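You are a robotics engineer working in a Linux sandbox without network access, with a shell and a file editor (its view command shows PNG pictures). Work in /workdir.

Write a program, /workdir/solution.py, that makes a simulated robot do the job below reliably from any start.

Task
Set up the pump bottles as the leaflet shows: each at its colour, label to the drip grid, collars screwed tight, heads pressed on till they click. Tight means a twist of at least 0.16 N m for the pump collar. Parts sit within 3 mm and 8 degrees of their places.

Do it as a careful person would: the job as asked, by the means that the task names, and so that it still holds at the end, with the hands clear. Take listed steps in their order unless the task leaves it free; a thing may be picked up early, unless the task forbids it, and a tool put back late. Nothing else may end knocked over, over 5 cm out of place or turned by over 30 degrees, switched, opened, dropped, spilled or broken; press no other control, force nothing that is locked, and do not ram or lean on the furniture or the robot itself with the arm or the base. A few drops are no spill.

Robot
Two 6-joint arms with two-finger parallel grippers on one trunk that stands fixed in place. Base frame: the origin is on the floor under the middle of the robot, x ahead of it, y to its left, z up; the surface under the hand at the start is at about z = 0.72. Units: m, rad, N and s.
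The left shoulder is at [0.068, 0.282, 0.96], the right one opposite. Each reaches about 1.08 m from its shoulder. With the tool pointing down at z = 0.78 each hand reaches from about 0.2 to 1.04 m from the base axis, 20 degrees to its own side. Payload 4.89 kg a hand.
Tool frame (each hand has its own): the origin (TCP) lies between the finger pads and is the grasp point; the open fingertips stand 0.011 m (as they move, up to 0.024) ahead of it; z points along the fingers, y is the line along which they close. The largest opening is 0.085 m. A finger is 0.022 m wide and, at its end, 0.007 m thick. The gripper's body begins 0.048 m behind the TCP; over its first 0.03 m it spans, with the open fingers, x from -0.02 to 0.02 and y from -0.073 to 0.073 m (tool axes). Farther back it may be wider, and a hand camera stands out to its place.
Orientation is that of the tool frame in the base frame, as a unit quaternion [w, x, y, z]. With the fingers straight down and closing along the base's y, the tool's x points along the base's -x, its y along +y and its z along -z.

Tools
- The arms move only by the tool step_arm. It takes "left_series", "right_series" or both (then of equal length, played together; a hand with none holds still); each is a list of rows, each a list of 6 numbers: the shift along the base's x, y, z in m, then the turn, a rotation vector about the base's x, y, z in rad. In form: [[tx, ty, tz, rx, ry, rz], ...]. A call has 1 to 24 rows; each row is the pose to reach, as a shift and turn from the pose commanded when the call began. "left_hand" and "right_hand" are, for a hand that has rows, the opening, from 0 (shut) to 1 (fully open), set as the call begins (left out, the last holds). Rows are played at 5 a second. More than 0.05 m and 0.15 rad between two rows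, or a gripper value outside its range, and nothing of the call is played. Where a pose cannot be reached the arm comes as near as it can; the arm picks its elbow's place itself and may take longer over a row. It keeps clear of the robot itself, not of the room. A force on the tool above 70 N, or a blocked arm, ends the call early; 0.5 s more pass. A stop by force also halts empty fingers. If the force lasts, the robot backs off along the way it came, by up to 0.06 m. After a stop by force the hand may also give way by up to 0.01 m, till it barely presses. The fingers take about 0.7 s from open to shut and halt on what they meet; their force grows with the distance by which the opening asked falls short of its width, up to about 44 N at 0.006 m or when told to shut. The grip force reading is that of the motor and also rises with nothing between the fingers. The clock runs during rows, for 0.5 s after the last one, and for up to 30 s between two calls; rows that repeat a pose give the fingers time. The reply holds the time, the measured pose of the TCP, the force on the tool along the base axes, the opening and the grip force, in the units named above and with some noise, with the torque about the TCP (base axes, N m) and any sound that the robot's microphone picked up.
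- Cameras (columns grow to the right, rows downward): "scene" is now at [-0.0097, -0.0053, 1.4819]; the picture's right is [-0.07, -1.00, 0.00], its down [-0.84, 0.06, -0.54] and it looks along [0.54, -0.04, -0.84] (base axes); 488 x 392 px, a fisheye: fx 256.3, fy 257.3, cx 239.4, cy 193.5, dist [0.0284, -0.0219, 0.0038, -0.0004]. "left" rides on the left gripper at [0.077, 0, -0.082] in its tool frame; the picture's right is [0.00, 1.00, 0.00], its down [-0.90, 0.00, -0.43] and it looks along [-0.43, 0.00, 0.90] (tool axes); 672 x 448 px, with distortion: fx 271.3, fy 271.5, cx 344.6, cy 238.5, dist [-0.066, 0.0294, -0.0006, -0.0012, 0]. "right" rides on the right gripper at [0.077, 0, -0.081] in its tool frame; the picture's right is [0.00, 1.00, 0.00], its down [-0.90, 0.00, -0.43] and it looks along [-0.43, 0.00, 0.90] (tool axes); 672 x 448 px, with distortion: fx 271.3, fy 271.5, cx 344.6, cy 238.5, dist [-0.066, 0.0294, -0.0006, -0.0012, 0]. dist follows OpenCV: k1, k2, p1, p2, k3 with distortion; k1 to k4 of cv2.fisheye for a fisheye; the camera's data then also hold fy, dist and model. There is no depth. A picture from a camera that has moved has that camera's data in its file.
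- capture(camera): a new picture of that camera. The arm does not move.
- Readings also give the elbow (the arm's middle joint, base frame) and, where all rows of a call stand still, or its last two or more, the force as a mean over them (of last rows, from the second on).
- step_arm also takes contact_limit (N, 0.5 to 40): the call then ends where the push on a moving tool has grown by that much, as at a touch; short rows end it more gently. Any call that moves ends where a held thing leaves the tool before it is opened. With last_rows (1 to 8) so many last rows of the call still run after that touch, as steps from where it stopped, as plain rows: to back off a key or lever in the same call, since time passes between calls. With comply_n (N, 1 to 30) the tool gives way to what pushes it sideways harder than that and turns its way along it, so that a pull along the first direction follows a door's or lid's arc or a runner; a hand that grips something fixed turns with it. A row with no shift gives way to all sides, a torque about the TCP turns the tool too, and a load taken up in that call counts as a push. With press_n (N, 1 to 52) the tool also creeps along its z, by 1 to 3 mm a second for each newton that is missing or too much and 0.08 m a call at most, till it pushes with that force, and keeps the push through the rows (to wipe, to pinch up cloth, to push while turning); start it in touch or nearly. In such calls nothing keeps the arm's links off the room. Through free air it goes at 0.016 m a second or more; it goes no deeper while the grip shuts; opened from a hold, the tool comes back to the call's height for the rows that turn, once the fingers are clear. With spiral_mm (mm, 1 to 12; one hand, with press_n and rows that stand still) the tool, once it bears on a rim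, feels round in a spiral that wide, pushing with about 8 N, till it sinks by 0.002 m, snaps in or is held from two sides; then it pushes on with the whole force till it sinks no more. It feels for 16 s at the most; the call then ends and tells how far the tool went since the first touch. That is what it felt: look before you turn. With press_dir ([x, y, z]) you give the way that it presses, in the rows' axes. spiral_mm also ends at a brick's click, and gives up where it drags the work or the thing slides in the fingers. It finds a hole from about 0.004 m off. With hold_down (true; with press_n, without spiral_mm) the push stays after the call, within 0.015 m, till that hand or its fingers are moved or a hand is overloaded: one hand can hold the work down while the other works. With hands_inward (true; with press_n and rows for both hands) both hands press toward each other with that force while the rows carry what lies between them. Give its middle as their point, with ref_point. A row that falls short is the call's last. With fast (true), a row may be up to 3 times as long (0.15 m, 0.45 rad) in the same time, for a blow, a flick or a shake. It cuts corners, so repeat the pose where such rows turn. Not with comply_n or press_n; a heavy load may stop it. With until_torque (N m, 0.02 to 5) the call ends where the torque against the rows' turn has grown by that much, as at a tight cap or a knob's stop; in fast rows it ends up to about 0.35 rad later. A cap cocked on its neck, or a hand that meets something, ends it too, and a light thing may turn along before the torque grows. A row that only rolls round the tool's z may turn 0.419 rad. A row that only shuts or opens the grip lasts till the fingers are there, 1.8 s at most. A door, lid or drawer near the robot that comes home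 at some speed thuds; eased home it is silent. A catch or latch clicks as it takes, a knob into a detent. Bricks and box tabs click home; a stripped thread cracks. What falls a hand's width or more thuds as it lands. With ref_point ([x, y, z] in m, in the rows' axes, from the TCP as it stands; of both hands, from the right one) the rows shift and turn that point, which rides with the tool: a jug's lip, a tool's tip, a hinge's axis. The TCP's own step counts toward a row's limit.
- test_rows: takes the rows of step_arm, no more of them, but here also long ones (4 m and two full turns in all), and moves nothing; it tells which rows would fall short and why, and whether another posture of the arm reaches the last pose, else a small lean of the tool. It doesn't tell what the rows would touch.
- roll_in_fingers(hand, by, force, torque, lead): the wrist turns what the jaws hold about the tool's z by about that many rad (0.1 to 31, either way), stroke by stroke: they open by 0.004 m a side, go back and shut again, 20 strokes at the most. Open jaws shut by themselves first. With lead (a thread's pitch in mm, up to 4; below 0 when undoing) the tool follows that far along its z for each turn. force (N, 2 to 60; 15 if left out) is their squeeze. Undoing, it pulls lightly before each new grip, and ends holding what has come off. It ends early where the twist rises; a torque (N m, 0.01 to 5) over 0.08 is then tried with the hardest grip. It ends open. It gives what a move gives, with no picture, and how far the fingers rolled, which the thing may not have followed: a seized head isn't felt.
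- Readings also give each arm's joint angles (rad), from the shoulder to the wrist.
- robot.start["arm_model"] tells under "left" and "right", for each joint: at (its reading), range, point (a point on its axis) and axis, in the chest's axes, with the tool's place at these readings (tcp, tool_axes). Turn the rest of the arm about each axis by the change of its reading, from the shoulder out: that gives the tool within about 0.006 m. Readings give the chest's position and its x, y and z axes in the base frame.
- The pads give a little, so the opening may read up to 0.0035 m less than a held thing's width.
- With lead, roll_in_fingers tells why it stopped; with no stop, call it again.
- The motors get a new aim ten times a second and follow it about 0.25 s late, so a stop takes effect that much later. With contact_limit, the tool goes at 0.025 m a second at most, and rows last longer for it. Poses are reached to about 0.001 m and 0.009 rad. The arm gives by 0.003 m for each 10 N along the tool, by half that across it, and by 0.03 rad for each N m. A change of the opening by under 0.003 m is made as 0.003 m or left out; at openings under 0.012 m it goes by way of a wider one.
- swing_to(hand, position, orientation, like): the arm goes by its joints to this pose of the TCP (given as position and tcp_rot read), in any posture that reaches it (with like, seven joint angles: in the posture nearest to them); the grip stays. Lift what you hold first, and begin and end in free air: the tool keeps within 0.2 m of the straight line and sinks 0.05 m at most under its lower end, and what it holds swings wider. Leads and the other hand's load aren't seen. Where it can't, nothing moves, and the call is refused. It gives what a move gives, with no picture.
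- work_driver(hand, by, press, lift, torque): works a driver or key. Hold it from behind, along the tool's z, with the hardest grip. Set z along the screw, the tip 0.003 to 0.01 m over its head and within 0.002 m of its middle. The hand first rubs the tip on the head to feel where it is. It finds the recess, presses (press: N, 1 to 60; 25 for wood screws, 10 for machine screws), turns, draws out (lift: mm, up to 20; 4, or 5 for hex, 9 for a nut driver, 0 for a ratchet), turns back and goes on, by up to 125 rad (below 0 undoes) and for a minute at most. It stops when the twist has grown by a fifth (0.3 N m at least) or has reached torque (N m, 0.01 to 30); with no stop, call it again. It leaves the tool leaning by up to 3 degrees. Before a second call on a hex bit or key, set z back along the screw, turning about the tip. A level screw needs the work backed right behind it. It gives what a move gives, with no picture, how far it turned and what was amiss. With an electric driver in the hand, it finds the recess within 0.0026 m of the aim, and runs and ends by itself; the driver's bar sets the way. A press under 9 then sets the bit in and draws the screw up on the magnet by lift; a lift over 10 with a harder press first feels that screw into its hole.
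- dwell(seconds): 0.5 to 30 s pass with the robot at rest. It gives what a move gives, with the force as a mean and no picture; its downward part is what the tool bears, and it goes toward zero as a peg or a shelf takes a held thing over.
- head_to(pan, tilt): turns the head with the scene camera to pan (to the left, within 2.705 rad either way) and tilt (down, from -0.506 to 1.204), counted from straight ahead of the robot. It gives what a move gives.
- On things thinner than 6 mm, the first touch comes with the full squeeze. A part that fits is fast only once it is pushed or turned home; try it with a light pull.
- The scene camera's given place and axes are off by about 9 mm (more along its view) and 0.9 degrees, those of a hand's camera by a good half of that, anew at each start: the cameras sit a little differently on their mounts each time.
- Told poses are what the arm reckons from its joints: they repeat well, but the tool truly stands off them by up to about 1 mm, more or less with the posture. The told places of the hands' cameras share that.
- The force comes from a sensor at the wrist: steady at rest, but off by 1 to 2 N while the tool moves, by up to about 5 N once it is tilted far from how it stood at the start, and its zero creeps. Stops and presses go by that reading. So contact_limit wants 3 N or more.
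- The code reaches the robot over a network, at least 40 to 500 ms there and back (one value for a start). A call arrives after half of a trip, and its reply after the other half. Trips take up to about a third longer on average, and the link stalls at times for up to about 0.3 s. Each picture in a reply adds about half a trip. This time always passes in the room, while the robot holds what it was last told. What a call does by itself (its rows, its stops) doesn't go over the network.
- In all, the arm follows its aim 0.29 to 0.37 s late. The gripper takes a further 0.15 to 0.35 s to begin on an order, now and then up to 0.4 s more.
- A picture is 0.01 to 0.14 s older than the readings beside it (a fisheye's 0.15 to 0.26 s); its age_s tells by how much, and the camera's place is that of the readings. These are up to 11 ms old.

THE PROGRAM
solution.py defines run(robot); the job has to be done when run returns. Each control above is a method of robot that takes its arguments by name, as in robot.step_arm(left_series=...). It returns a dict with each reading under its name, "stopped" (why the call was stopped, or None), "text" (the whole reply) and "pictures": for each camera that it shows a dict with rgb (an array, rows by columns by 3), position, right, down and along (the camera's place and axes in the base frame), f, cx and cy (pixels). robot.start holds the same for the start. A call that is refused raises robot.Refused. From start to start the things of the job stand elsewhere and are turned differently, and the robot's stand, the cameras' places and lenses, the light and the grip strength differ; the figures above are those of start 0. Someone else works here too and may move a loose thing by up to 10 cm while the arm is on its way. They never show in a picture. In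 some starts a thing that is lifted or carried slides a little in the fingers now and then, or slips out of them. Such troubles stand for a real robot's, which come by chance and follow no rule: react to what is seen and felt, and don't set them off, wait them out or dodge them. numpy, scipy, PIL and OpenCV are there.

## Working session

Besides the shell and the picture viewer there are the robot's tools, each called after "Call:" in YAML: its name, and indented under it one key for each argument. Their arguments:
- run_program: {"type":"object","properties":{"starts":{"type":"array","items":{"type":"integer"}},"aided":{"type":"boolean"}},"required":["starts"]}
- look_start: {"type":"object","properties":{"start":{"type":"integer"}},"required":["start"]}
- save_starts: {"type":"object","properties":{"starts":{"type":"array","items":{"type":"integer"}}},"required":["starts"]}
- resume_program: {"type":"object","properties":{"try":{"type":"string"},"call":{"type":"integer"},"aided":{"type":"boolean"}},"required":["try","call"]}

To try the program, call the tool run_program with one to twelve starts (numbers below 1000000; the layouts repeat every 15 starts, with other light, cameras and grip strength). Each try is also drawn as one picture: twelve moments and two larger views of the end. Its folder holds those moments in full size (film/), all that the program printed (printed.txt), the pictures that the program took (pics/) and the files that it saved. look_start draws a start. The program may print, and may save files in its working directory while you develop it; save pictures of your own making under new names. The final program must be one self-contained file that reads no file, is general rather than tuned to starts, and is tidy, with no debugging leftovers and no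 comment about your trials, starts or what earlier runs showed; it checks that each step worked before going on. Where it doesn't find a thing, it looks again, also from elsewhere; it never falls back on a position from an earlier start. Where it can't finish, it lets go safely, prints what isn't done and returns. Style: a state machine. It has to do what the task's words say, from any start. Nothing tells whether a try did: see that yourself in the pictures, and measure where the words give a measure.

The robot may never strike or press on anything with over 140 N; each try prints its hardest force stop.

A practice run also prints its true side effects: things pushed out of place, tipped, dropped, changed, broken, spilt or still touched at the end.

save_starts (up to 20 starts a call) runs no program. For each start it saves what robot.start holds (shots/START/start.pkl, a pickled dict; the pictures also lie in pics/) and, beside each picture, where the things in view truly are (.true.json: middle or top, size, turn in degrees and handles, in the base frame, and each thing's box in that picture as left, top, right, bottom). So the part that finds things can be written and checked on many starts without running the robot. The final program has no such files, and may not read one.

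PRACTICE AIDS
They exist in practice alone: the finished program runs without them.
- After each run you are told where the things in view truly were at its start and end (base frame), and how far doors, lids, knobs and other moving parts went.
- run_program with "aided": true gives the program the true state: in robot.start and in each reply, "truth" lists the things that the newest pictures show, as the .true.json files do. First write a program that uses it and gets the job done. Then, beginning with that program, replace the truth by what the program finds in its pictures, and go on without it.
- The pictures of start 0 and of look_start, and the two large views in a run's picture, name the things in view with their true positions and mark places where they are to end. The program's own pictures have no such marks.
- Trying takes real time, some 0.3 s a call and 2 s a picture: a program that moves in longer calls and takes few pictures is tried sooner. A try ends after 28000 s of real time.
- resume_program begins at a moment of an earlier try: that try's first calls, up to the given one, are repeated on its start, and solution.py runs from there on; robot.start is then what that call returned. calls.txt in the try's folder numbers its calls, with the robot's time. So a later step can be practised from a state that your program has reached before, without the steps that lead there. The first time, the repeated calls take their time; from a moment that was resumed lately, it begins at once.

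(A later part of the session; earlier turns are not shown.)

```bash
cd /workdir; sed -n 278,480p src/f_job.py
```

```text
            widest = self.kind.width + 1.5 if self.kind.loose_at else 50
            if self.kind.width - 1.5 < width / MM < widest and unit(last - first)[1] > 0.95:
                yield grip @ Pose(EY * (first + last) / 2), width

    def best(self, ways):
        """The best of the ways that the arm can follow, with room for the hand, or None."""
        kind, plans = self.kind, []
        for plan in ways:
            take, put = plan.take, self.seat @ plan.grip
            if reachable(take, kind.lift * MM) and (plan.rest or reachable(put, (kind.entry + 10) * MM)):
                failures = sum(take.distance(other) < 4 * MM and take.angle(other) < 0.4 for other in self.shunned)
                plan.cost += abs(Posture(take).roll) + 4 * failures
                plans.append(plan)
        while plans:
            plan = min(plans, key=lambda plan: plan.cost)
            if plan.room is None:
                plan.room = self.clearance(plan.gape, plan.take, plan.leeway)
                plan.cost += max(12 - plan.room / MM, 0) ** 2 / 8
                if plan.room > 0:
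                    continue
            elif self.layby(plan) if plan.rest else self.clearance(plan.gape, self.seat @ plan.grip) > 1 * MM:
                return plan
            plans.remove(plan)
        return None

    def onward(self, pose):
        """The best way to bring the thing from this pose to its seat, or nearer to standing upright."""
        return self.best(self.usual_ways(pose) if pose.lean < LYING else self.righting_ways(pose))

    def aside(self, pose):
        return self.best(self.shifting_ways(pose))

    def plan(self, pose):
        lifting = None if self.covered(self.kind.tumbled.shape, pose) else self.onward(pose) or self.aside(pose)
        return lifting or self.best(self.ducking_ways(pose))

    def layby(self, plan):
        """A pose in a tray in which the thing can be put down and from which it can be taken again, or None."""
        spots = np.reshape([tray.at(lattice((-70, -35, 0, 35, 70), (-90, -45, 0, 45, 90), 4) * MM)
                            for tray in self.trays], (-1, 3))
        choices = []
        for spot, room in zip(spots, cdist(spots[:, :2], self.points[:, :2]).min(1)):
            for pose in (Pose.upright(*spot, yaw * DEG) @ plan.rest for yaw in range(0, 360, 30)):
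                put = plan.put(pose)
                if room > 40 * MM and reachable(put, 0.1):
                    cost = 8 * np.linalg.norm(spot - SHOULDER) - 25 * min(room, 0.08) + 0.3 * abs(Posture(put).roll)
                    choices.append((cost, pose))
        poses = (pose for _, pose in sorted(choices, key=lambda choice: choice[0])
                 if self.kind.tumbled.shape.depth(pose.local(self.points)).max() < -8 * MM)
        for pose in itertools.islice(poses, 120):
            if self.clearance(plan.gape, plan.put(pose)) > 6 * MM and self.onward(pose):
                return pose
        return None

    def free_shifts(self, shape, pose):
        """The level shifts in which a thing runs into nothing, those that lead into the open first."""
        middle = pose.at(shape.middle)
        points = self.points[np.linalg.norm(self.points - middle, axis=1) < 0.2]

        def overlap(shift):
            return shape.depth(pose.local(points - shift)).max(initial=-1)

        def gain(shift):
            return cdist([middle + shift + EZ * 40 * MM], points).min(initial=0.09) - 0.2 * np.linalg.norm(shift)

        shifts = [turn(EZ * way * DEG) @ EX * length * MM for way in range(0, 360, 15) for length in (25, 45, 70)]
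        allowed = max(overlap(0) + 0.5 * MM, -4 * MM)
        shifts = [shift for shift in shifts if all(overlap(shift * k / 10) < allowed for k in range(1, 11))]
        return sorted(shifts, key=gain, reverse=True)

    def sweep(self, shape, pose):
        """The poses between which the shut fingertips can push a low thing into the open, or None."""
        skin, alone = pose.at(shape.skin), Planner(self.kind, self.seat, [(shape, pose)], [])
        shifts = self.free_shifts(shape, pose)[:16] if np.ptp(skin[:, 2]) < 60 * MM else []
        for share, shift in itertools.product((0.5, 0.3, 0.7, 0.1, 0.9), shifts):
            ahead = unit(shift)
            across = skin @ np.cross(EZ, ahead)
            lane = skin[np.abs(across - across.min() - share * np.ptp(across)) < 4 * MM]
            back = np.r_[lane[(lane @ ahead).argmin(), :2], max(skin[:, 2].min(), TRAY_Z) + 4 * MM]
            for gap, tilt, aside in itertools.product((20, 16, 12), (0, 15, -15, 30, -30), (0, 180, 90, -90)):
                tip = back - ahead * gap * MM + EZ * 11 * MM * np.sin(abs(tilt) * DEG)
                axes = tool_axes(np.arctan2(ahead[1], ahead[0]) + aside * DEG, tilt * DEG)
                start = Pose(tip, axes) @ Pose(-EZ * fingertip(0))
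                end = start.shifted(shift + ahead * (gap - 10) * MM)
                rooms = (planner.clearance(0, tool) for planner, tool in ((alone, start), (self, start), (self, end)))
                if reachable(start, 0.04) and reachable(end, 0.04) and all(room > 2.5 * MM for room in rooms):
                    return start, end
        return None


DOWN = [0, 0, -1]
CLEAR_Z = 1.08                  # of the TCP, above everything on the table
TABLE_CIRCLE = (0.7, 0.1), 0.6  # the part of the table that the arm can serve
MOST_VISITS = 12                # of one state for one step
TIGHT = 0.27                    # N m, with a margin over the twist that is asked
COLLAR_FREE = 42 * MM           # the opening at which the fingers turn around a collar,
COLLAR_TOUCHED = 30 * MM        # and that at which they grip it lightly
STROKE_END = 2.6                # of the wrist's last joint, either way


class State(enum.Enum):
    PARK = enum.auto()
    SURVEY = enum.auto()
    CALIBRATE = enum.auto()
    TAKE_STOCK = enum.auto()
    CHOOSE = enum.auto()
    LOOK_AROUND = enum.auto()
    APPROACH = enum.auto()
    SWEEP = enum.auto()
    MAKE_ROOM = enum.auto()
    GRASP = enum.auto()
    SET_DOWN = enum.auto()
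    CARRY = enum.auto()
    SEAT = enum.auto()
    VERIFY = enum.auto()
    TIGHTEN = enum.auto()
    ALIGN = enum.auto()
    PRESS = enum.auto()
    RETIGHTEN = enum.auto()
    RECOVER = enum.auto()
    PUT_BACK = enum.auto()
    INSPECT = enum.auto()
    GIVE_UP = enum.auto()
    DONE = enum.auto()


class Job:
    """Each state has the method of its name, which returns the next state."""

    def __init__(self, robot):
        self.robot, self.arm = robot, Arm(robot, "left")
        self.visits = Counter()
        self.views = []         # of the last survey
        self.stand = None       # its pose
        self.furniture = []     # shapes and poses of the trays and the leaflet
        self.holes = []         # of the rack: where inserts were seen to hang, the latest first
        self.loose = []         # the things that lie about
        self.steps = []
        self.step = None        # the one in hand
        self.thing = None       # the thing for that step
        self.plan = None        # how that thing is taken
        self.holding = False
        self.taken_at = None    # the tool's pose as it took what it holds
        self.shunned = []       # poses of the tool at which a grasp failed

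    def run(self):
        state = State.PARK
        while state is not State.DONE:
            self.visits[state] += 1
            if self.visits[state] > MOST_VISITS:
                state = State.GIVE_UP
            try:
                state = getattr(self, state.name.lower())()
            except (Stopped, self.robot.Refused) as trouble:
                print(f"Interrupted in {state.name}: {trouble}")
                state = State.DONE if state is State.GIVE_UP else State.RECOVER
        undone = [step.name for step in self.steps if not step.done] if self.steps else ["all; the stand wasn't found"]
        print("Not done: " + "; ".join(undone) if undone else "The pump bottles are set up.")

    # ---- what is known

    def assembly(self):
        """The stand with all that is in its place."""
        return Assembly([(STAND, Pose())] + [(step.kind.shape, step.seat) for step in self.steps if step.done])

    def rack(self):
        """Its shape and pose, once both its outer holes are known."""
        for a, b in itertools.combinations(self.holes, 2):
            if abs(np.linalg.norm(a - b) / MM - RACK_SPAN) < 4:
                return [(RACK, Pose.upright(*(a + b) / 2, np.arctan2(b[1] - a[1], b[0] - a[0])))]
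        return []

    def around(self):
        """The shapes and poses of what isn't part of the stand, without the thing being worked on."""
        others = [(thing.shape, thing.pose) for thing in self.loose if thing is not self.thing]
        return self.furniture + self.rack() + others

    def obstacles(self):
        return [(shape, self.stand @ place) for shape, place in self.assembly().parts] + self.around()

    def load(self):
        return [(self.thing.shape, self.arm.pose @ self.plan.grip.inverse())] if self.holding else []

    def planner(self):
        return Planner(self.step.kind, self.stand @ self.step.seat, self.obstacles(), self.shunned)

    def safe_height(self, tool):
        """The height of the TCP at which the hand and its load pass over what stands on their way to a pose."""
        way, top = np.linspace(self.arm.pose.p, tool.p, 12), TRAY_Z + BOTTLE_HEIGHT * MM
        for shape, pose in self.obstacles():
            points = pose.at(shape.skin)
            if shape is LEAFLET:
                points = points[cdist(points[:, :2], way[:, :2]).min(1) < 0.1]
            top = points[:, 2].max(initial=top)
        carried = [(shape, self.plan.grip.inverse()) for shape, _ in self.load()]
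        carried.append((gripper_shape(0.03, True), Pose()))
        lowest = min(shape.lowest(Pose(R=at.R) @ place) for at in (tool, self.arm.pose) for shape, place in carried)
        return top + 25 * MM - lowest

    def over(self, tool):
        """The pose at the safe height, or where it is if that is higher, as far as the arm reaches."""
        return within_reach(tool.raised(max(self.safe_height(tool) - tool.p[2], 0)))
```

```bash
cd /workdir; sed -n 480,700p src/f_job.py
```

```text
    def travel(self, goal, **options):
        self.arm.travel(goal, self.safe_height(goal), **options)

    def hover(self, tool, opening):
        """Go to where the fingers can come down to a pose."""
        self.travel(within_reach(backed(tool, max(self.safe_height(tool) - tool.p[2], 0.04))), opening=opening)

    def collar(self):
        """The step of the collar on the bottle that is being worked on."""
        return next(step for step in self.steps if step.kind is COLLAR_KIND and step.place is self.step.place)

    def still_holding(self):
        return abs(self.arm.opening - self.plan.width) < 4 * MM

    def waiting(self, kind):
        return [step for step in self.steps if step.kind is kind and not step.done]

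    def missing(self, kind):
        """How many things of a kind are needed and not known."""
        return len(self.waiting(kind)) - sum(thing.kind is kind for thing in self.loose)

    def search(self, kind, views, centre, radius, fallen=False, hints=()):
        """Add the missing things of a kind that stand within a circle, and on request those that have fallen there."""
        if not self.missing(kind):
            return
        fits = find(kind.look, views, centre, radius, self.obstacles())
        found = [(fit.support + 0.1, Thing(kind, fit.pose)) for fit in fits]
        if fallen and sum(fit.support > 0.8 for fit in fits) < self.missing(kind):
            fits = kind.tumbled.find(views, centre, radius, self.obstacles(), [*hints, *(fit.pose for fit in fits)])
            found += [(fit.support, Thing(kind, fit.pose, astray=True)) for fit in fits]
            found.sort(key=lambda rated: -rated[0])
        for _, thing in found:
            if self.missing(kind) and all(thing.distance(other) > 15 * MM for other in self.loose):
                self.loose.append(thing)
                if kind is INSERT_KIND and not thing.astray:
                    self.holes.insert(0, thing.pose.p)

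    def follow_stand(self, view):
        """Bring the stand's pose up to date; tells whether it was seen."""
        look, hiding = replace(STAND_LOOK, shape=self.assembly(), support=0.5), self.around() + self.load()
        fits = [fit_shape(look.shape, self.stand, [view], standing(self.stand), screens=hiding)]
        if fits[0].support < 0.76 or fits[0].count < 150:
            fits = find(look, [view], self.stand.p, 0.15, hiding, hints=[fits[0].pose])
        if fits:
            self.stand = Pose.upright(*fits[0].pose.p, fits[0].pose.yaw)
        return bool(fits)

    def follow_load(self, view):
        """Bring the grip up to date: the thing may have slid, swung or rolled between the pads."""
        (shape, held), = self.load()
        ahead, across, along = self.arm.pose.R.T
        pads = self.arm.pose.at(EZ * 18 * MM)

        def fit(pose, play, reaches):
            return fit_shape(shape, pose, [view], [
                slide(ahead, max(play, 0.7) * MM), slide(across, 0.5 * MM), slide(along, play * MM),
                swing(across, pads, 1.5 * play * DEG), swing(ahead, pads, 0.3 * DEG),
                swing(pose.R[:, 2], pose.p, 5 * DEG)], reaches)

        def best_near(poses):
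            searches = (0.7, (5, 3, 2, 1.5)), (2.5, (9, 6, 4, 2, 1.5))
            return max((fit(pose, *search) for pose in poses for search in searches), key=lambda other: other.support)

        best, moved = fit(held, 0.25, (3, 2, 1.5)), best_near(self.thing.kind.rolled(held))
        if moved.support > best.support + 0.08:
            best = moved
        if best.support < 0.65:
            swung = best_near(hinged(pads, across * angle * DEG) @ held.shifted(along * slip * MM)
                              for angle in range(-48, 49, 8) for slip in (0, 4))
            swung = best_near(self.thing.kind.rolled(swung.pose))
            if swung.support > best.support + 0.15:
                best = swung
        if best.support > 0.4:
            self.plan.grip = best.pose.inverse() @ self.arm.pose

    def seat_in(self, step, view, screens):
        """Where a step's thing belongs; a bottle has a little play in its pocket."""
        place = self.stand @ step.place
        stack = [(other.kind.shape, Pose(EZ * other.height * MM)) for other in self.steps
                 if other.done and other.place is step.place and other is not step]
        if stack:
            others = [(shape, pose) for shape, pose in self.obstacles() if pose.level_distance(place) > 5 * MM]
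            fit = fit_shape(Assembly(stack), place, [view], standing(place, 0.7 * MM, 0.2 * MM), (3, 2, 1.5),
                            others + screens)
            if fit.support > 0.5 and fit.pose.distance(place) < 2.5 * MM:
                place = Pose(fit.pose.p, place.R)
        return place.raised(step.height * MM)

    def examine(self, step):
        """Look for a step's thing at or just above its seat, from other sides too; gives the seat and a fit or None."""
        kind, sightings = step.kind, []
        for heading in (90, 130, 50):
            above = Pose((self.stand @ step.seat).p, tool_axes(self.stand.yaw + heading * DEG))
            self.travel(self.over(above), opening=FULL_OPENING)
            view = self.arm.look()
            self.follow_stand(view)
            seat = self.stand @ step.seat
            seat = self.seat_in(step, view, [(kind.shape, seat), (kind.shape, seat.raised(kind.loose_at * MM))])
            hiding = [(shape, pose.raised(-1.2 * MM)) for shape, pose in self.obstacles()
                      if shape is not kind.shape or pose.distance(seat) > 5 * MM]
            alike = [seat @ other for other in kind.look.lookalikes]
            poses = [seat, *alike] if alike else kind.rolled(seat)
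            for pose in (pose.raised(height * MM) for pose in poses for height in (0, 4.5, 9)):
                freedoms = standing(pose, 0.2 * MM, 3 * MM) + [swing(axis, pose.p, 0.5 * DEG) for axis in (EX, EY)]
                fit = fit_shape(kind.shape, pose, [view], freedoms, screens=hiding)
                if kind.shows(view, fit):
                    sightings.append((seat, fit))
            if any(fit.support > 0.55 for _, fit in sightings):
                break
        return max(sightings, key=lambda sighting: sighting[1].evidence, default=(seat, None))

    # ---- getting to know the table

    def park(self):
        spare = Arm(self.robot, "right")
        spare.move(spare.pose.raised(1.1 - spare.pose.p[2]), Pose((0.35, -0.55, 1.1), spare.pose.R))
        return State.SURVEY

    def survey(self):
        """Take pictures of the whole table, each time from other places, and find the stand in them."""
        aside = (0, 10, -8)[(self.visits[State.SURVEY] - 1) % 3]
        self.views = []
        for radius, tilt, bearings in ((0.58, 0, (5, -25, -55)), (0.78, 15, (-55, -25, 5))):
            for bearing in (np.array(bearings) + aside) * DEG:
                point = (*(SHOULDER + turn(EZ * bearing) @ EX * radius)[:2], CLEAR_Z)
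                self.arm.travel(Pose(point, tool_axes(bearing, tilt * DEG)), CLEAR_Z,
                                opening=None if self.holding else FULL_OPENING)
                self.views.append(self.arm.look())
                self.views[-1].screens += self.load()
        look, freedoms = replace(STAND_LOOK, shape=self.assembly()), standing if self.steps else adrift
        fits = [fit for view in self.views for fit in find(look, [view], *TABLE_CIRCLE, freedoms=freedoms)]
        if not fits:
            return State.SURVEY
        pose = ranked(fits)[0].pose
        self.stand = Pose.upright(*pose.p[:2], TABLE_Z, pose.yaw)
        return State.CALIBRATE if not self.steps else State.CARRY if self.holding else State.TAKE_STOCK

    def calibrate(self):
        """Look at the stand from several sides to learn how the camera sits, and read its tabs."""
        close = []
        for heading, tilt in ((160, 0), (90, 25), (25, 0), (90, -10)):
            middle = self.stand.at(EZ * 25 * MM)
            self.travel(self.arm.vantage(middle, self.stand.yaw + heading * DEG, tilt * DEG, 0.24))
            close.append(self.arm.look())
        fit = calibrate_mount(self.views + close, self.stand)
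        if fit.support < 0.65:
            return State.SURVEY
        self.stand, self.arm.mount = fit.pose, close[0].mount
        tabs = self.stand.at(np.array(TABS) * MM)
        self.steps = leaflet_steps(max(itertools.permutations(COLOURS), key=lambda colours: sum(
            view.feature(colour, tab).sum() for view in close for colour, tab in zip(colours, tabs))))
        return State.TAKE_STOCK

    def take_stock(self):
        """Find all else in the survey's pictures; at a second try also what has fallen."""
        self.loose, self.thing = [], None
        self.furniture = [(look.shape, fit.pose) for look, number in ((TRAY_LOOK, 2), (LEAFLET_LOOK, 1))
                          for fit in find(look, self.views, *TABLE_CIRCLE)[:number]]
        for kind in KINDS:
            self.search(kind, self.views, *TABLE_CIRCLE)
        if self.step is None and self.visits[State.TAKE_STOCK] == 1 and any(map(self.missing, KINDS)):
            return State.SURVEY
        for kind in KINDS:
            self.search(kind, self.views, *TABLE_CIRCLE, fallen=True)
        return State.CHOOSE

    def look_around(self):
        """It isn't known where or how the thing lies: look at its last known place from three sides."""
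        kind, last, middle = self.thing.kind, self.thing.pose, np.r_[self.thing.middle[:2], TABLE_Z + 30 * MM]
        self.loose, self.thing = [thing for thing in self.loose if thing is not self.thing], None
        bearing = Posture(Pose(middle, tool_axes(0))).bearing
        bearing += (0, 25, -25)[(self.visits[State.LOOK_AROUND] - 1) % 3] * DEG
        views = []
        for aside, tilt in np.array([(-100, 0), (0, 20), (100, 0)]) * DEG:
            self.travel(self.over(self.arm.vantage(middle, bearing + aside, tilt, 0.28)), opening=FULL_OPENING)
            views.append(self.arm.look())
        self.follow_stand(min(views, key=lambda view: view.camera.level_distance(self.stand)))
        self.search(kind, views, middle, 0.24, fallen=True, hints=[last])
        for thing in self.loose:
            if not thing.views and np.linalg.norm((thing.middle - middle)[:2]) < 0.08:
                thing.views = views
        return State.CHOOSE

    # ---- taking a thing to its place

    def choose(self):
        """Take the leaflet's next step with the nearest thing that it can use, or first with one that has fallen."""
        waiting = [step for step in self.steps if not step.done]
        if not waiting:
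            return State.INSPECT
        pairs = [(step, thing) for step in waiting for thing in self.loose
                 if thing.kind is step.kind and step.kind.shape is waiting[0].kind.shape]
        if not pairs:
            return State.SURVEY
        self.step, self.thing = min(pairs, key=lambda pair: np.linalg.norm(pair[1].pose.p - SHOULDER) - pair[1].astray)
        return State.APPROACH

    def approach(self):
        """Hover over the thing and see whether it is still there."""
        thing, kind = self.thing, self.thing.kind
        if thing.astray and not thing.views:
            return State.LOOK_AROUND
        self.plan = self.planner().aside(thing.pose) if thing.in_the_way else self.planner().plan(thing.pose)
        if self.plan is None:
            return State.SWEEP if thing.views else State.LOOK_AROUND
        pose = self.plan.pose
        self.hover(self.plan.take.shifted(self.plan.leeway), self.plan.gape)
        if thing.astray:
            thing.pose = pose
            return State.GRASP
        thing.views = [self.arm.look()]
        fits = find(kind.look, thing.views, pose.p, 0.13, self.obstacles(), hints=[pose])
        if not fits:
            return State.LOOK_AROUND
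        thing.pose = kind.turned_like(min((fit.pose for fit in fits), key=pose.distance), pose)
        moved = thing.pose.distance(pose) > 6 * MM or thing.pose.angle(pose) > 12 * DEG
        return State.APPROACH if moved else State.GRASP

    def sweep(self):
        """The hand has no room to take the thing: push it into the open with the shut fingertips."""
```

```bash
cd /workdir; cat dev/x1.py; cat src/c_view.py; cat dev/trace.py
```

```text
exec(open('/workdir/dev/base.py').read()); exec(open('/workdir/src/f_job.py').read())
def pics(run): return sorted(glob.glob(f'/workdir/runs/{run}/pics/*left.png'),key=lambda p:int(os.path.basename(p).split('_')[0]))[1:]
def boot(run,x,y,yaw):
    V=[mkview(p) for p in pics(run)[:10]]
    fit=calibrate_mount(V,Pose.upright(x,y,TABLE_Z,yaw*DEG)); return V,fit
class FakeArm:
    def __init__(s,files,mount): s.files,s.mount=list(files),mount; s.pose=Pose()
    def look(s):
        v=mkview(s.files.pop(0),s.mount); s.pose=v.screens[0][1]; s.last=v; return v
def mkjob(files,mount,stand,ndone):
    j=Job.__new__(Job); j.arm=FakeArm(files,mount); j.visits=Counter(); j.stand=stand; j.furniture=[]; j.holes=[]; j.loose=[]; j.steps=leaflet_steps(COLOURS)
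    for t in j.steps[:ndone]: t.done=True
    j.step=j.steps[min(ndone,12)]; j.thing=None; j.plan=None; j.holding=False; j.shunned=[]
    j.travel=lambda *a,**k:None; j.over=lambda t:t
    return j
if __name__=='__main__':
    V,fit=boot('052_start106',0.684,0.075,-117); m=V[0].mount
    print(fmt(fit.pose),fit.support,m.p*1e3,turn_of(m.R)/DEG)
    ims=[]
    for n in (176,178,180):
        f=f'/workdir/runs/052_start106/pics/{n}_left.png'
        j=mkjob([f]*3,m,fit.pose,6); seat,ft=j.examine(j.step); print(fmt(j.stand),fmt(seat),fmt(ft.pose),ft.count,ft.support)
        ims.append(draw(j.arm.last,[(INSERT,ft.pose,[(s,p.raised(-1.2*MM)) for s,p in j.obstacles()])],6,'auto'))
    cv2.imwrite('/workdir/dev/m3.png',tile(ims,3)[...,::-1])


# ----------------------------------------------------------------------------------------------
# Pictures, and fitting shapes to their edges
# ----------------------------------------------------------------------------------------------

def told_pose(picture):
    axes = np.column_stack([picture["right"], picture["down"], picture["along"]])
    return Pose(picture["position"], Rotation.from_matrix(axes).as_matrix())


class View:
    """A picture of a hand camera. The mount is the camera's true pose in its told pose."""

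    def __init__(self, picture, mount, screens=()):
        self.rgb = np.asarray(picture["rgb"], np.float32)
        gain = np.clip(195 / max(np.percentile(self.rgb.mean(-1), 90), 1), 1, 3)
        self.smooth = cv2.GaussianBlur(self.rgb * np.float32(gain), (0, 0), 0.6)
        self.told = told_pose(picture)
        self.camera = self.told @ mount
        self.focal = np.array([picture["f"], picture["fy"]])
        self.centre = np.array([picture["cx"], picture["cy"]])
        self.dist = np.array(picture["dist"], float)
        self.size = np.array(self.rgb.shape[1::-1])
        self.screens = list(screens)

    @property
    def mount(self):
        return self.told.inverse() @ self.camera

    @cached_property
    def features(self):
        """Maps of how teal, purple, orange, blue, colourless and dark the picture is."""
        level = np.log(self.smooth + 8)
        red, blue = level[..., 0] - level[..., 1], level[..., 2] - level[..., 1]
        maps = {"teal": ramp(-red - np.maximum(blue, 0), 0.18, 0.5),
                "purple": ramp(np.minimum(2 * red, blue), 0.12, 0.32),
                "orange": ramp(np.minimum(1.5 * red, -blue), 0.42, 0.58),
                "blue": ramp(np.minimum(-red, 1.3 * blue), 0.08, 0.18),
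                "grey": 1 - ramp(np.hypot(red, blue), 0.1, 0.25),
                "dark": -level.mean(-1)}
        maps["vivid"] = np.max([maps[colour] for colour in COLOURS], axis=0)
        return maps

    def feature(self, name, points):
        return self.sample(self.project(points), self.features[name])

    def without(self, things):
        """This view with nothing counted as grey where these things or its own screens show."""
        kept = np.ones(self.rgb.shape[:2], np.float32)
        for shape, pose in (*self.screens, *things):
            points = pose.at(shape.skin)
            points = points[self.inside(self.project(points), -20)]
            radii = self.focal[0] * shape.grain / np.linalg.norm(points - self.camera.p, axis=1)
            for pixel, radius in zip(np.rint(self.project(points)).astype(int).tolist(), radii):
                cv2.circle(kept, pixel, round(radius), 0, cv2.FILLED)
        view = copy(self)
        view.features = {**self.features, "grey": kept * self.features["grey"]}
        return view

    def patchiness(self, name, points, size):
        """How much a feature stands out at these points as a patch of about this size."""
        spread = size * self.focal[0] / (self.camera.p[2] - points[:, 2].mean())
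        inner, outer = (cv2.GaussianBlur(self.features[name], (0, 0), share * spread) for share in (0.3, 1.0))
        pixels = self.project(points)
        return self.sample(pixels, inner - outer) * self.inside(pixels)

    def project(self, points, camera=None):
        local = (camera or self.camera).local(points)
        xy = np.clip(local[..., :2] / np.maximum(local[..., 2:], 1e-4), -3, 3)
        x, y = xy[..., 0], xy[..., 1]
        k1, k2, p1, p2, k3 = self.dist
        r2 = x * x + y * y
        gain = 1 + r2 * (k1 + r2 * (k2 + r2 * k3))
        bent = np.stack([x * gain + 2 * p1 * x * y + p2 * (r2 + 2 * x * x),
                         y * gain + 2 * p2 * x * y + p1 * (r2 + 2 * y * y)], -1)
        return bent * self.focal + self.centre

    def inside(self, pixels, border=3):
        return np.all((pixels >= border) & (pixels <= self.size - 1 - border), axis=-1)

    def sample(self, pixels, image=None):
        image = self.smooth if image is None else image
        flat = np.asarray(pixels, np.float32).reshape(-1, 2)
        padded = np.resize(flat, (len(flat) // 1024 + 1, 1024, 2))
        values = cv2.remap(image, padded, None, cv2.INTER_LINEAR, borderMode=cv2.BORDER_REPLICATE)
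        return values.reshape(-1, *image.shape[2:])[:len(flat)].reshape(*pixels.shape[:-1], *image.shape[2:])

    def sees(self, points, screens=()):
        """Which points lie in the picture with none of the known things before them."""
        seen = self.inside(self.project(points))
        for shape, pose in (*self.screens, *screens):
            seen &= ~shape.hides(pose.local(points), pose.local(self.camera.p), 1.2 * MM)
        return seen

    def outline(self, shape, pose, screens=()):
        """The shape's visible edge points (own frame), their pixels and the edges' normals there."""
        points, tangents = shape.edges(pose.local(self.camera.p))
        keep = self.sees(pose.at(points), screens)
        points, tangents = points[keep], tangents[keep]
        pixels = self.project(pose.at(points))
        along = unit(self.project(pose.at(points + tangents * 1e-4)) - pixels)
        return points, pixels, along[:, ::-1] * (1, -1)

    def find_edges(self, pixels, normals, reach):
        """Offset of the best edge within reach of each pixel along its normal, and its strength."""
        offsets = np.arange(-reach - 1.5, reach + 1.6, 0.5)
        along = normals[:, ::-1] * (1, -1)
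        line = pixels[:, None] + offsets[:, None] * normals[:, None]
        profile = sum(self.sample(line + side * along[:, None]) for side in (-1.2, 0, 1.2)) / 3
        slope = np.linalg.norm(profile[:, 2:] - profile[:, :-2], axis=-1)
        before, here, after = slope[:, :-2], slope[:, 1:-1], slope[:, 2:]
        offsets = offsets[2:-2]
        worth = np.where((here >= before) & (here > after), np.sqrt(here), 0) * np.exp(-0.7 * (offsets / reach) ** 2)
        best = np.arange(len(pixels)), worth.argmax(1)
        curve = np.minimum(before[best] - 2 * here[best] + after[best], -1e-6)
        found = offsets[best[1]] + 0.25 * (before[best] - after[best]) / curve
        strength = np.where(worth[best] > 0, here[best], 0)
        return np.where(strength > 0, found, 0), strength


@dataclass
class Fit:
    """Outcome of a fit: the pose, how many edge points were expected and the share that was found."""
    pose: Pose
    count: int
    support: float

    @property
    def evidence(self):
        return self.count * (self.support - 0.35)


def fit_shape(shape, pose, views, freedoms, reaches=(5, 3, 2, 1.5), screens=(), mount_spread=None):
    """Move a shape within its freedoms until its edges lie on those of the pictures.

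    With mount_spread the camera's mount is fitted along with it and the views are updated.
    """
    freedoms = np.array(freedoms)
    n = len(freedoms)
    amounts = np.zeros(n + (0 if mount_spread is None else 6))
    first_mount = views[0].mount

    def poses(x):
        if mount_spread is None:
            return pose.twisted(x[:n] @ freedoms), first_mount
        change = x[n:] * mount_spread
        return pose.twisted(x[:n] @ freedoms), first_mount @ Pose(change[:3], turn(change[3:]))

    def misses(x, matches):
        placed, mount = poses(x)
        return np.concatenate([np.sum((view.project(placed.at(points), view.told @ mount) - found) * normals, 1)
                               for view, points, normals, found in matches])

    for reach in reaches:
        matches, strengths = [], []
        for view in views:
            points, pixels, normals = view.outline(shape, poses(amounts)[0], screens)
            if len(points):
                offsets, strength = view.find_edges(pixels, normals, reach)
                matches.append((view, points, normals, pixels + offsets[:, None] * normals))
                strengths.append(strength)
        if not matches:
            return Fit(pose, 0, 0.0)
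        strength = np.concatenate(strengths)
        trust = np.clip((strength - 3) / 20, 0, 1)
        miss = misses(amounts, matches)
        slopes = np.column_stack([(misses(amounts + 1e-3 * e, matches) - miss) / 1e-3 for e in np.eye(len(amounts))])
        step = np.zeros(len(amounts))
        for scale in reach * np.array([0.8, 0.6, 0.4, 0.3, 0.25, 0.25]):
            weights = trust / (1 + ((miss + slopes @ step) / scale) ** 2) ** 2
            weighted = slopes.T * weights
            step = -np.linalg.solve(weighted @ slopes + np.eye(len(step)), weighted @ miss + amounts)
        amounts = amounts + step
        if mount_spread is not None:
            for view in views:
                view.camera = view.told @ poses(amounts)[1]
    found = (np.abs(misses(amounts, matches)) < 0.8) & (strength > 7)
    return Fit(poses(amounts)[0], len(found), found.mean())


# ---- development trace (not part of the final program)
import time as _time
_log=open('trace.txt','w')
def _say(*a): print(*a,file=_log,flush=True)
def _f(p): return '%s y%.1f l%.1f'%((p.p*1e3).round(1),p.yaw/DEG,p.lean/DEG)
_names={id(v):k for k,v in list(globals().items()) if isinstance(v,Shape)}
def _nm(s): return _names.get(id(s)) or _names[id(s.parts[0][0])]+'+%d'%(len(s.parts)-1)
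_quiet=[0]; _fits=[]; _depth=[0]; _n=[0]; _job=[None]
_fit_shape,_find=fit_shape,find
def fit_shape(shape,pose,*a,**k):
    f=_fit_shape(shape,pose,*a,**k)
    if not _depth[0] and not (_quiet[0] and not isinstance(shape,Assembly)): _say('    fit',_nm(shape),'d',((f.pose.p-pose.p)*1e3).round(1),(turn_of(f.pose.R@pose.R.T)/DEG).round(1),'n',f.count,'s %.2f'%f.support)
    _fits.append(f)
    return f
def find(look,views,*a,**k):
    _depth[0]+=1; t=_time.process_time(); r=_find(look,views,*a,**k); _depth[0]-=1
    _say('    find',_nm(look.shape),'%.1fs'%(_time.process_time()-t),' | '.join('%s n%d s%.2f'%(_f(f.pose),f.count,f.support) for f in r)); return r
_step,_look=Arm.step,Arm.look
def _step2(s,rows,opening=None,**o):
    try: return _step(s,rows,opening,**dict(o))
    finally:
        _n[0]+=1; r=s.reply; extra=[l for l in r['text'].split('\n') if not l.startswith(('left_','right_','chest','head pan','clock','left joints','right joints'))]
        _say('  #%d t%.0f'%(_n[0],r['clock']),'r%d'%len(rows),'' if opening is None else 'o=%.0f'%(opening*1e3),' '.join('%s=%s'%(k[:5],v) for k,v in o.items() if k!='press_dir'),(s.pose.p*1e3).round(1),'j%.2f'%s.wrist,'F',r[s.side+'_ft_force'],'Tz %.2f'%s.twist,'o%.1f'%(s.opening*1e3),' '.join(extra).replace('(left hand)','').replace('the force on the tool changed by as much as was asked','touch')[:150])
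def _look2(s):
    _n[0]+=1; _say('  #%d look'%_n[0]); return _look(s)
Arm.step,Arm.look=_step2,_look2
_plan,_layby=Planner.plan,Planner.layby; _pd=[0]
def _tool(T): P=Posture(T); return 'heading %.0f tilt %.0f stretch %.3f roll %.2f'%(np.arctan2(-T.R[0,1],T.R[1,1])/DEG,np.sign(T.R[2,0])*-(np.pi-T.lean)/DEG,P.stretch,P.roll)
def _plan2(s,pose):
    t=_time.process_time(); _pd[0]+=1; p=_plan(s,pose); _pd[0]-=1
    if not _pd[0]: _say('    plan %.1fs'%(_time.process_time()-t),_f(pose),p and _tool(p.take)+' cost %.1f w %.1f'%(p.cost,p.width*1e3))
    return p
def _layby2(s,plan):
    t=_time.process_time(); _pd[0]+=1; p=_layby(s,plan); _pd[0]-=1
    if not _pd[0]: _say('    layby %.1fs'%(_time.process_time()-t),p and _f(p)+' '+_tool(plan.put(p)))
    return p
Planner.plan,Planner.layby=_plan2,_layby2
_tfind=Tumbled.find; _recs=[]
import pickle as _pk
def _tfind2(s,views,centre,radius,screens,hints=()):
    _depth[0]+=1; t=_time.process_time(); r=_tfind(s,views,centre,radius,screens,hints); _depth[0]-=1
    _say('    tumbled',_nm(s.shape),'%.1fs'%(_time.process_time()-t),' | '.join('%s n%d s%.2f'%(_f(f.pose),f.count,f.support) for f in r))
    _recs.append(dict(call=_n[0],n=len(views),shape=_nm(s.shape),feature=s.feature,centre=centre,radius=radius,screens=[(_nm(a),b.p,b.R) for a,b in screens],hints=[(b.p,b.R) for b in hints],mount=(views[0].mount.p,views[0].mount.R),found=[(f.pose.p,f.pose.R,f.support) for f in r]))
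    _pk.dump(_recs,open('tumbled.pkl','wb')); return r
Tumbled.find=_tfind2
def _wrap(name):
    m=getattr(Job,name)
    def w(s):
        _job[0]=s; _say(name.upper(),s.visits[State[name.upper()]],s.step.name if s.step else ''); return m(s)
    setattr(Job,name,w)
for _s in State:
    if _s is not State.DONE: _wrap(_s.name.lower())
_fl,_ex=Job.follow_load,Job.examine
def _fl2(s,view):
    _quiet[0]=1; _fits.clear(); a=s.load()[0][1]; _fl(s,view); b=s.load()[0][1]; _quiet[0]=0; T=s.arm.pose.R
    _say('    load',_nm(s.thing.shape),'d',((b.p-a.p)@T*1e3).round(1),(turn_of(b.R@a.R.T)@T/DEG).round(1),'n',_fits[0].count,'firm %.2f best %.2f'%(_fits[0].support,max(f.support for f in _fits)))
def _ex2(s,step):
    _quiet[0]=1; seat,f=_ex(s,step); _quiet[0]=0
    if f is None: _say('    exam',_nm(step.kind.shape),'NOT SEEN s 0.00'); return seat,f
    p=step.kind.turned_like(f.pose,seat)
    _say('    exam',_nm(step.kind.shape),'d',((p.p-seat.p)*1e3).round(1),(turn_of(p.R@seat.R.T)/DEG).round(1),'n',f.count,'s %.2f'%f.support); return seat,f
Job.follow_load,Job.examine=_fl2,_ex2
_sweep=Planner.sweep
def _sweep2(s,shape,pose):
    t=_time.process_time(); p=_sweep(s,shape,pose)
    _say('    sweep %.1fs'%(_time.process_time()-t),_f(pose),p and _tool(p[0])+' shift %s'%((p[1].p-p[0].p)*1e3).round())
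    return p
Planner.sweep=_sweep2
```

```bash
cd /workdir; ls runs/070_start157/ runs/070_start157/pics | head -100; sed -n 135,175p runs/070_start157/calls.txt | cut -c1-200; cat dev/base.py
```

```text
runs/070_start157/:
calls.txt
film
film.png
pics
printed.txt
solution.py

runs/070_start157/pics:
000_left.json
000_left.png
000_right.json
000_right.png
000_scene.json
000_scene.png
004_left.json
004_left.png
006_left.json
006_left.png
009_left.json
009_left.png
011_left.json
011_left.png
014_left.json
014_left.png
016_left.json
016_left.png
019_left.json
019_left.png
021_left.json
021_left.png
024_left.json
024_left.png
026_left.json
026_left.png
029_left.json
029_left.png
032_left.json
032_left.png
038_left.json
038_left.png
041_left.json
041_left.png
049_left.json
049_left.png
051_left.json
051_left.png
054_left.json
054_left.png
060_left.json
060_left.png
062_left.json
062_left.png
071_left.json
071_left.png
073_left.json
073_left.png
075_left.json
075_left.png
081_left.json
081_left.png
084_left.json
084_left.png
092_left.json
092_left.png
094_left.json
094_left.png
097_left.json
097_left.png
102_left.json
102_left.png
105_left.json
105_left.png
113_left.json
113_left.png
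115_left.json
115_left.png
117_left.json
117_left.png
123_left.json
123_left.png
125_left.json
125_left.png
133_left.json
133_left.png
136_left.json
136_left.png
138_left.json
138_left.png
143_left.json
143_left.png
146_left.json
146_left.png
153_left.json
153_left.png
156_left.json
156_left.png
158_left.json
158_left.png
163_left.json
135 298.7 s step_arm
136 301.9 s step_arm
137 302.0 s capture
138 305.3 s step_arm
139 305.4 s capture
140 308.4 s step_arm
141 313.3 s step_arm
142 316.2 s step_arm
143 317.5 s step_arm
144 318.8 s step_arm
145 320.5 s step_arm
146 320.6 s capture
147 325.8 s step_arm
148 325.9 s capture
149 332.9 s step_arm
150 332.9 s capture
151 335.7 s step_arm
152 337.0 s step_arm
153 338.1 s step_arm
154 341.9 s step_arm
155 342.0 s capture
156 346.9 s step_arm
157 347.0 s capture
158 352.1 s step_arm
159 353.3 s step_arm
160 354.8 s step_arm
161 356.0 s step_arm
162 356.1 s capture
163 359.7 s step_arm
164 361.0 s step_arm
165 378.3 s step_arm
166 379.8 s step_arm
167 381.0 s step_arm
168 381.1 s capture
169 384.7 s step_arm
170 386.0 s step_arm
171 403.3 s step_arm
172 404.8 s step_arm
173 406.1 s step_arm
174 406.2 s capture
175 409.8 s step_arm
import sys,glob,os,json,pickle,time
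sys.path.insert(0,'/workdir/dev')
for _f in sorted(glob.glob('/workdir/src/[a-e]_*.py')): exec(open(_f).read())
from util import load,save
def fmt(p): return '%s yaw %.2f lean %.2f'%((p.p*1e3).round(2),p.yaw/DEG,p.lean/DEG)
CAM=Pose([0.07675,0,-0.0814],Rotation.from_matrix(np.array([[0,1,0],[-0.9026,0,-0.4305],[-0.4305,0,0.9026]]).T).as_matrix())
def mkview(path,mount=Pose(),w=0.085):
    v=View(load(path),mount); v.screens=[(gripper_shape(w),v.told@CAM.inverse())]; return v
def tile(ims,cols):
    h=max(i.shape[0] for i in ims); w=max(i.shape[1] for i in ims); rows=(len(ims)+cols-1)//cols
    W=np.zeros((rows*h,cols*w,3),'u1')
    for k,i in enumerate(ims): W[(k//cols)*h:(k//cols)*h+i.shape[0],(k%cols)*w:(k%cols)*w+i.shape[1]]=i
    return W
def draw(view,items,scale=3,crop=None):
    im=cv2.resize(view.rgb.astype('u1'),None,fx=scale,fy=scale,interpolation=cv2.INTER_CUBIC); allp=[]
    for it in items:
        pts,px,nr=view.outline(it[0],it[1],it[2] if len(it)>2 else ())
        if not len(px): continue
        allp.append(px); off,st=view.find_edges(px,nr,1.5)
        for p,o,s in zip(px,off,st):
            q=(p+0.5)*scale-0.5
            cv2.circle(im,(int(q[0]*8),int(q[1]*8)),7,(0,255,0) if abs(o)<0.8 and s>7 else (255,0,0),-1,cv2.LINE_AA,3)
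    if crop=='auto' and allp:
        a=np.vstack(allp); lo=np.maximum(a.min(0)-12,0).astype(int); hi=(a.max(0)+12).astype(int); crop=(*lo,*hi)
    if crop is not None and crop!='auto': im=im[crop[1]*scale:crop[3]*scale,crop[0]*scale:crop[2]*scale]
    return im
M13=Pose(np.array([-1.46,1.66,-3.3])*MM,turn(np.array([-0.18,-0.06,-0.89])*DEG))
def runpic(run,call):
    """picture file of the look with this call number in the trace"""
    d=glob.glob(f'/workdir/runs/{run}*')[0]
    looks=[int(l.split()[0][1:]) for l in open(d+'/trace.txt') if l.rstrip().endswith(' look')]
    return sorted(glob.glob(d+'/pics/*left.png'),key=lambda p:int(os.path.basename(p).split('_')[0]))[1:][looks.index(int(call))]
import re
def mount(s):
    if s==13: return M13
    mp,mR,sp,sR=pickle.load(open(f'/tmp/mo{s}.pkl','rb')); return Pose(mp,mR)
def looks(run,pat):
    L=open(f'/workdir/runs/{run}/trace.txt').read().split('\n')
    return [[int(m.split()[0][1:]) for m in L[i+1:i+7] if m.endswith(' look')][0] for i,l in enumerate(L) if re.match(pat,l)]
def runmount(run):
    f=f'/tmp/mount_{run}.pkl'
    if not os.path.exists(f):
        L=open(glob.glob(f'/workdir/runs/{run}*')[0]+'/trace.txt').read().split('TAKE_STOCK')[0]
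        V=[mkview(runpic(run,c)) for c in re.findall(r'#(\d+) look',L)][-10:]
        m=re.search(r'find STAND\+0 \S+ \[ *(\S+) +(\S+) +\S+ *\] y(\S+)',L)
        fit=calibrate_mount(V,Pose.upright(float(m[1])*MM,float(m[2])*MM,TABLE_Z,float(m[3])*DEG))
        pickle.dump((V[0].mount.p,V[0].mount.R),open(f,'wb'))
    return Pose(*pickle.load(open(f,'rb')))
```

```bash
cd /workdir; grep -h "load COLLAR" runs/06[3-9]_*/trace.txt | awk '{print $(NF-2), $NF}' | sort -n | head -40; grep -h "load COLLAR" runs/06[3-9]_*/trace.txt | wc -l; grep -n "COLLAR" src/b_shapes.py src/d_search.py
```

```text
0.12 0.90
0.46 0.85
0.70 0.91
0.72 0.83
0.72 0.83
0.73 0.91
0.74 0.88
0.76 0.88
0.76 0.94
0.77 0.77
0.77 0.79
0.77 0.83
0.77 0.85
0.77 0.86
0.78 0.83
0.78 0.93
0.79 0.79
0.79 0.79
0.79 0.80
0.79 0.80
0.79 0.80
0.79 0.80
0.79 0.82
0.79 0.84
0.79 0.85
0.79 0.87
0.80 0.80
0.80 0.80
0.80 0.80
0.80 0.81
0.80 0.85
0.80 0.90
0.81 0.81
0.81 0.81
0.81 0.82
0.81 0.84
0.81 0.93
0.82 0.82
0.82 0.83
0.82 0.83
215
src/b_shapes.py:17:COLLAR_SEAT, THREAD_START = 102.0, 110.8
src/b_shapes.py:157:COLLAR, COLLAR_TOP = collar_shape(), collar_shape(whole=False)
src/d_search.py:99:COLLAR_LOOK = Look(COLLAR_TOP, [
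src/d_search.py:316:COLLAR_TUMBLED = Tumbled(COLLAR, "grey", 28 * MM, [(0, 0), (90, 0), (180, 0)], (upturned(COLLAR),),
```

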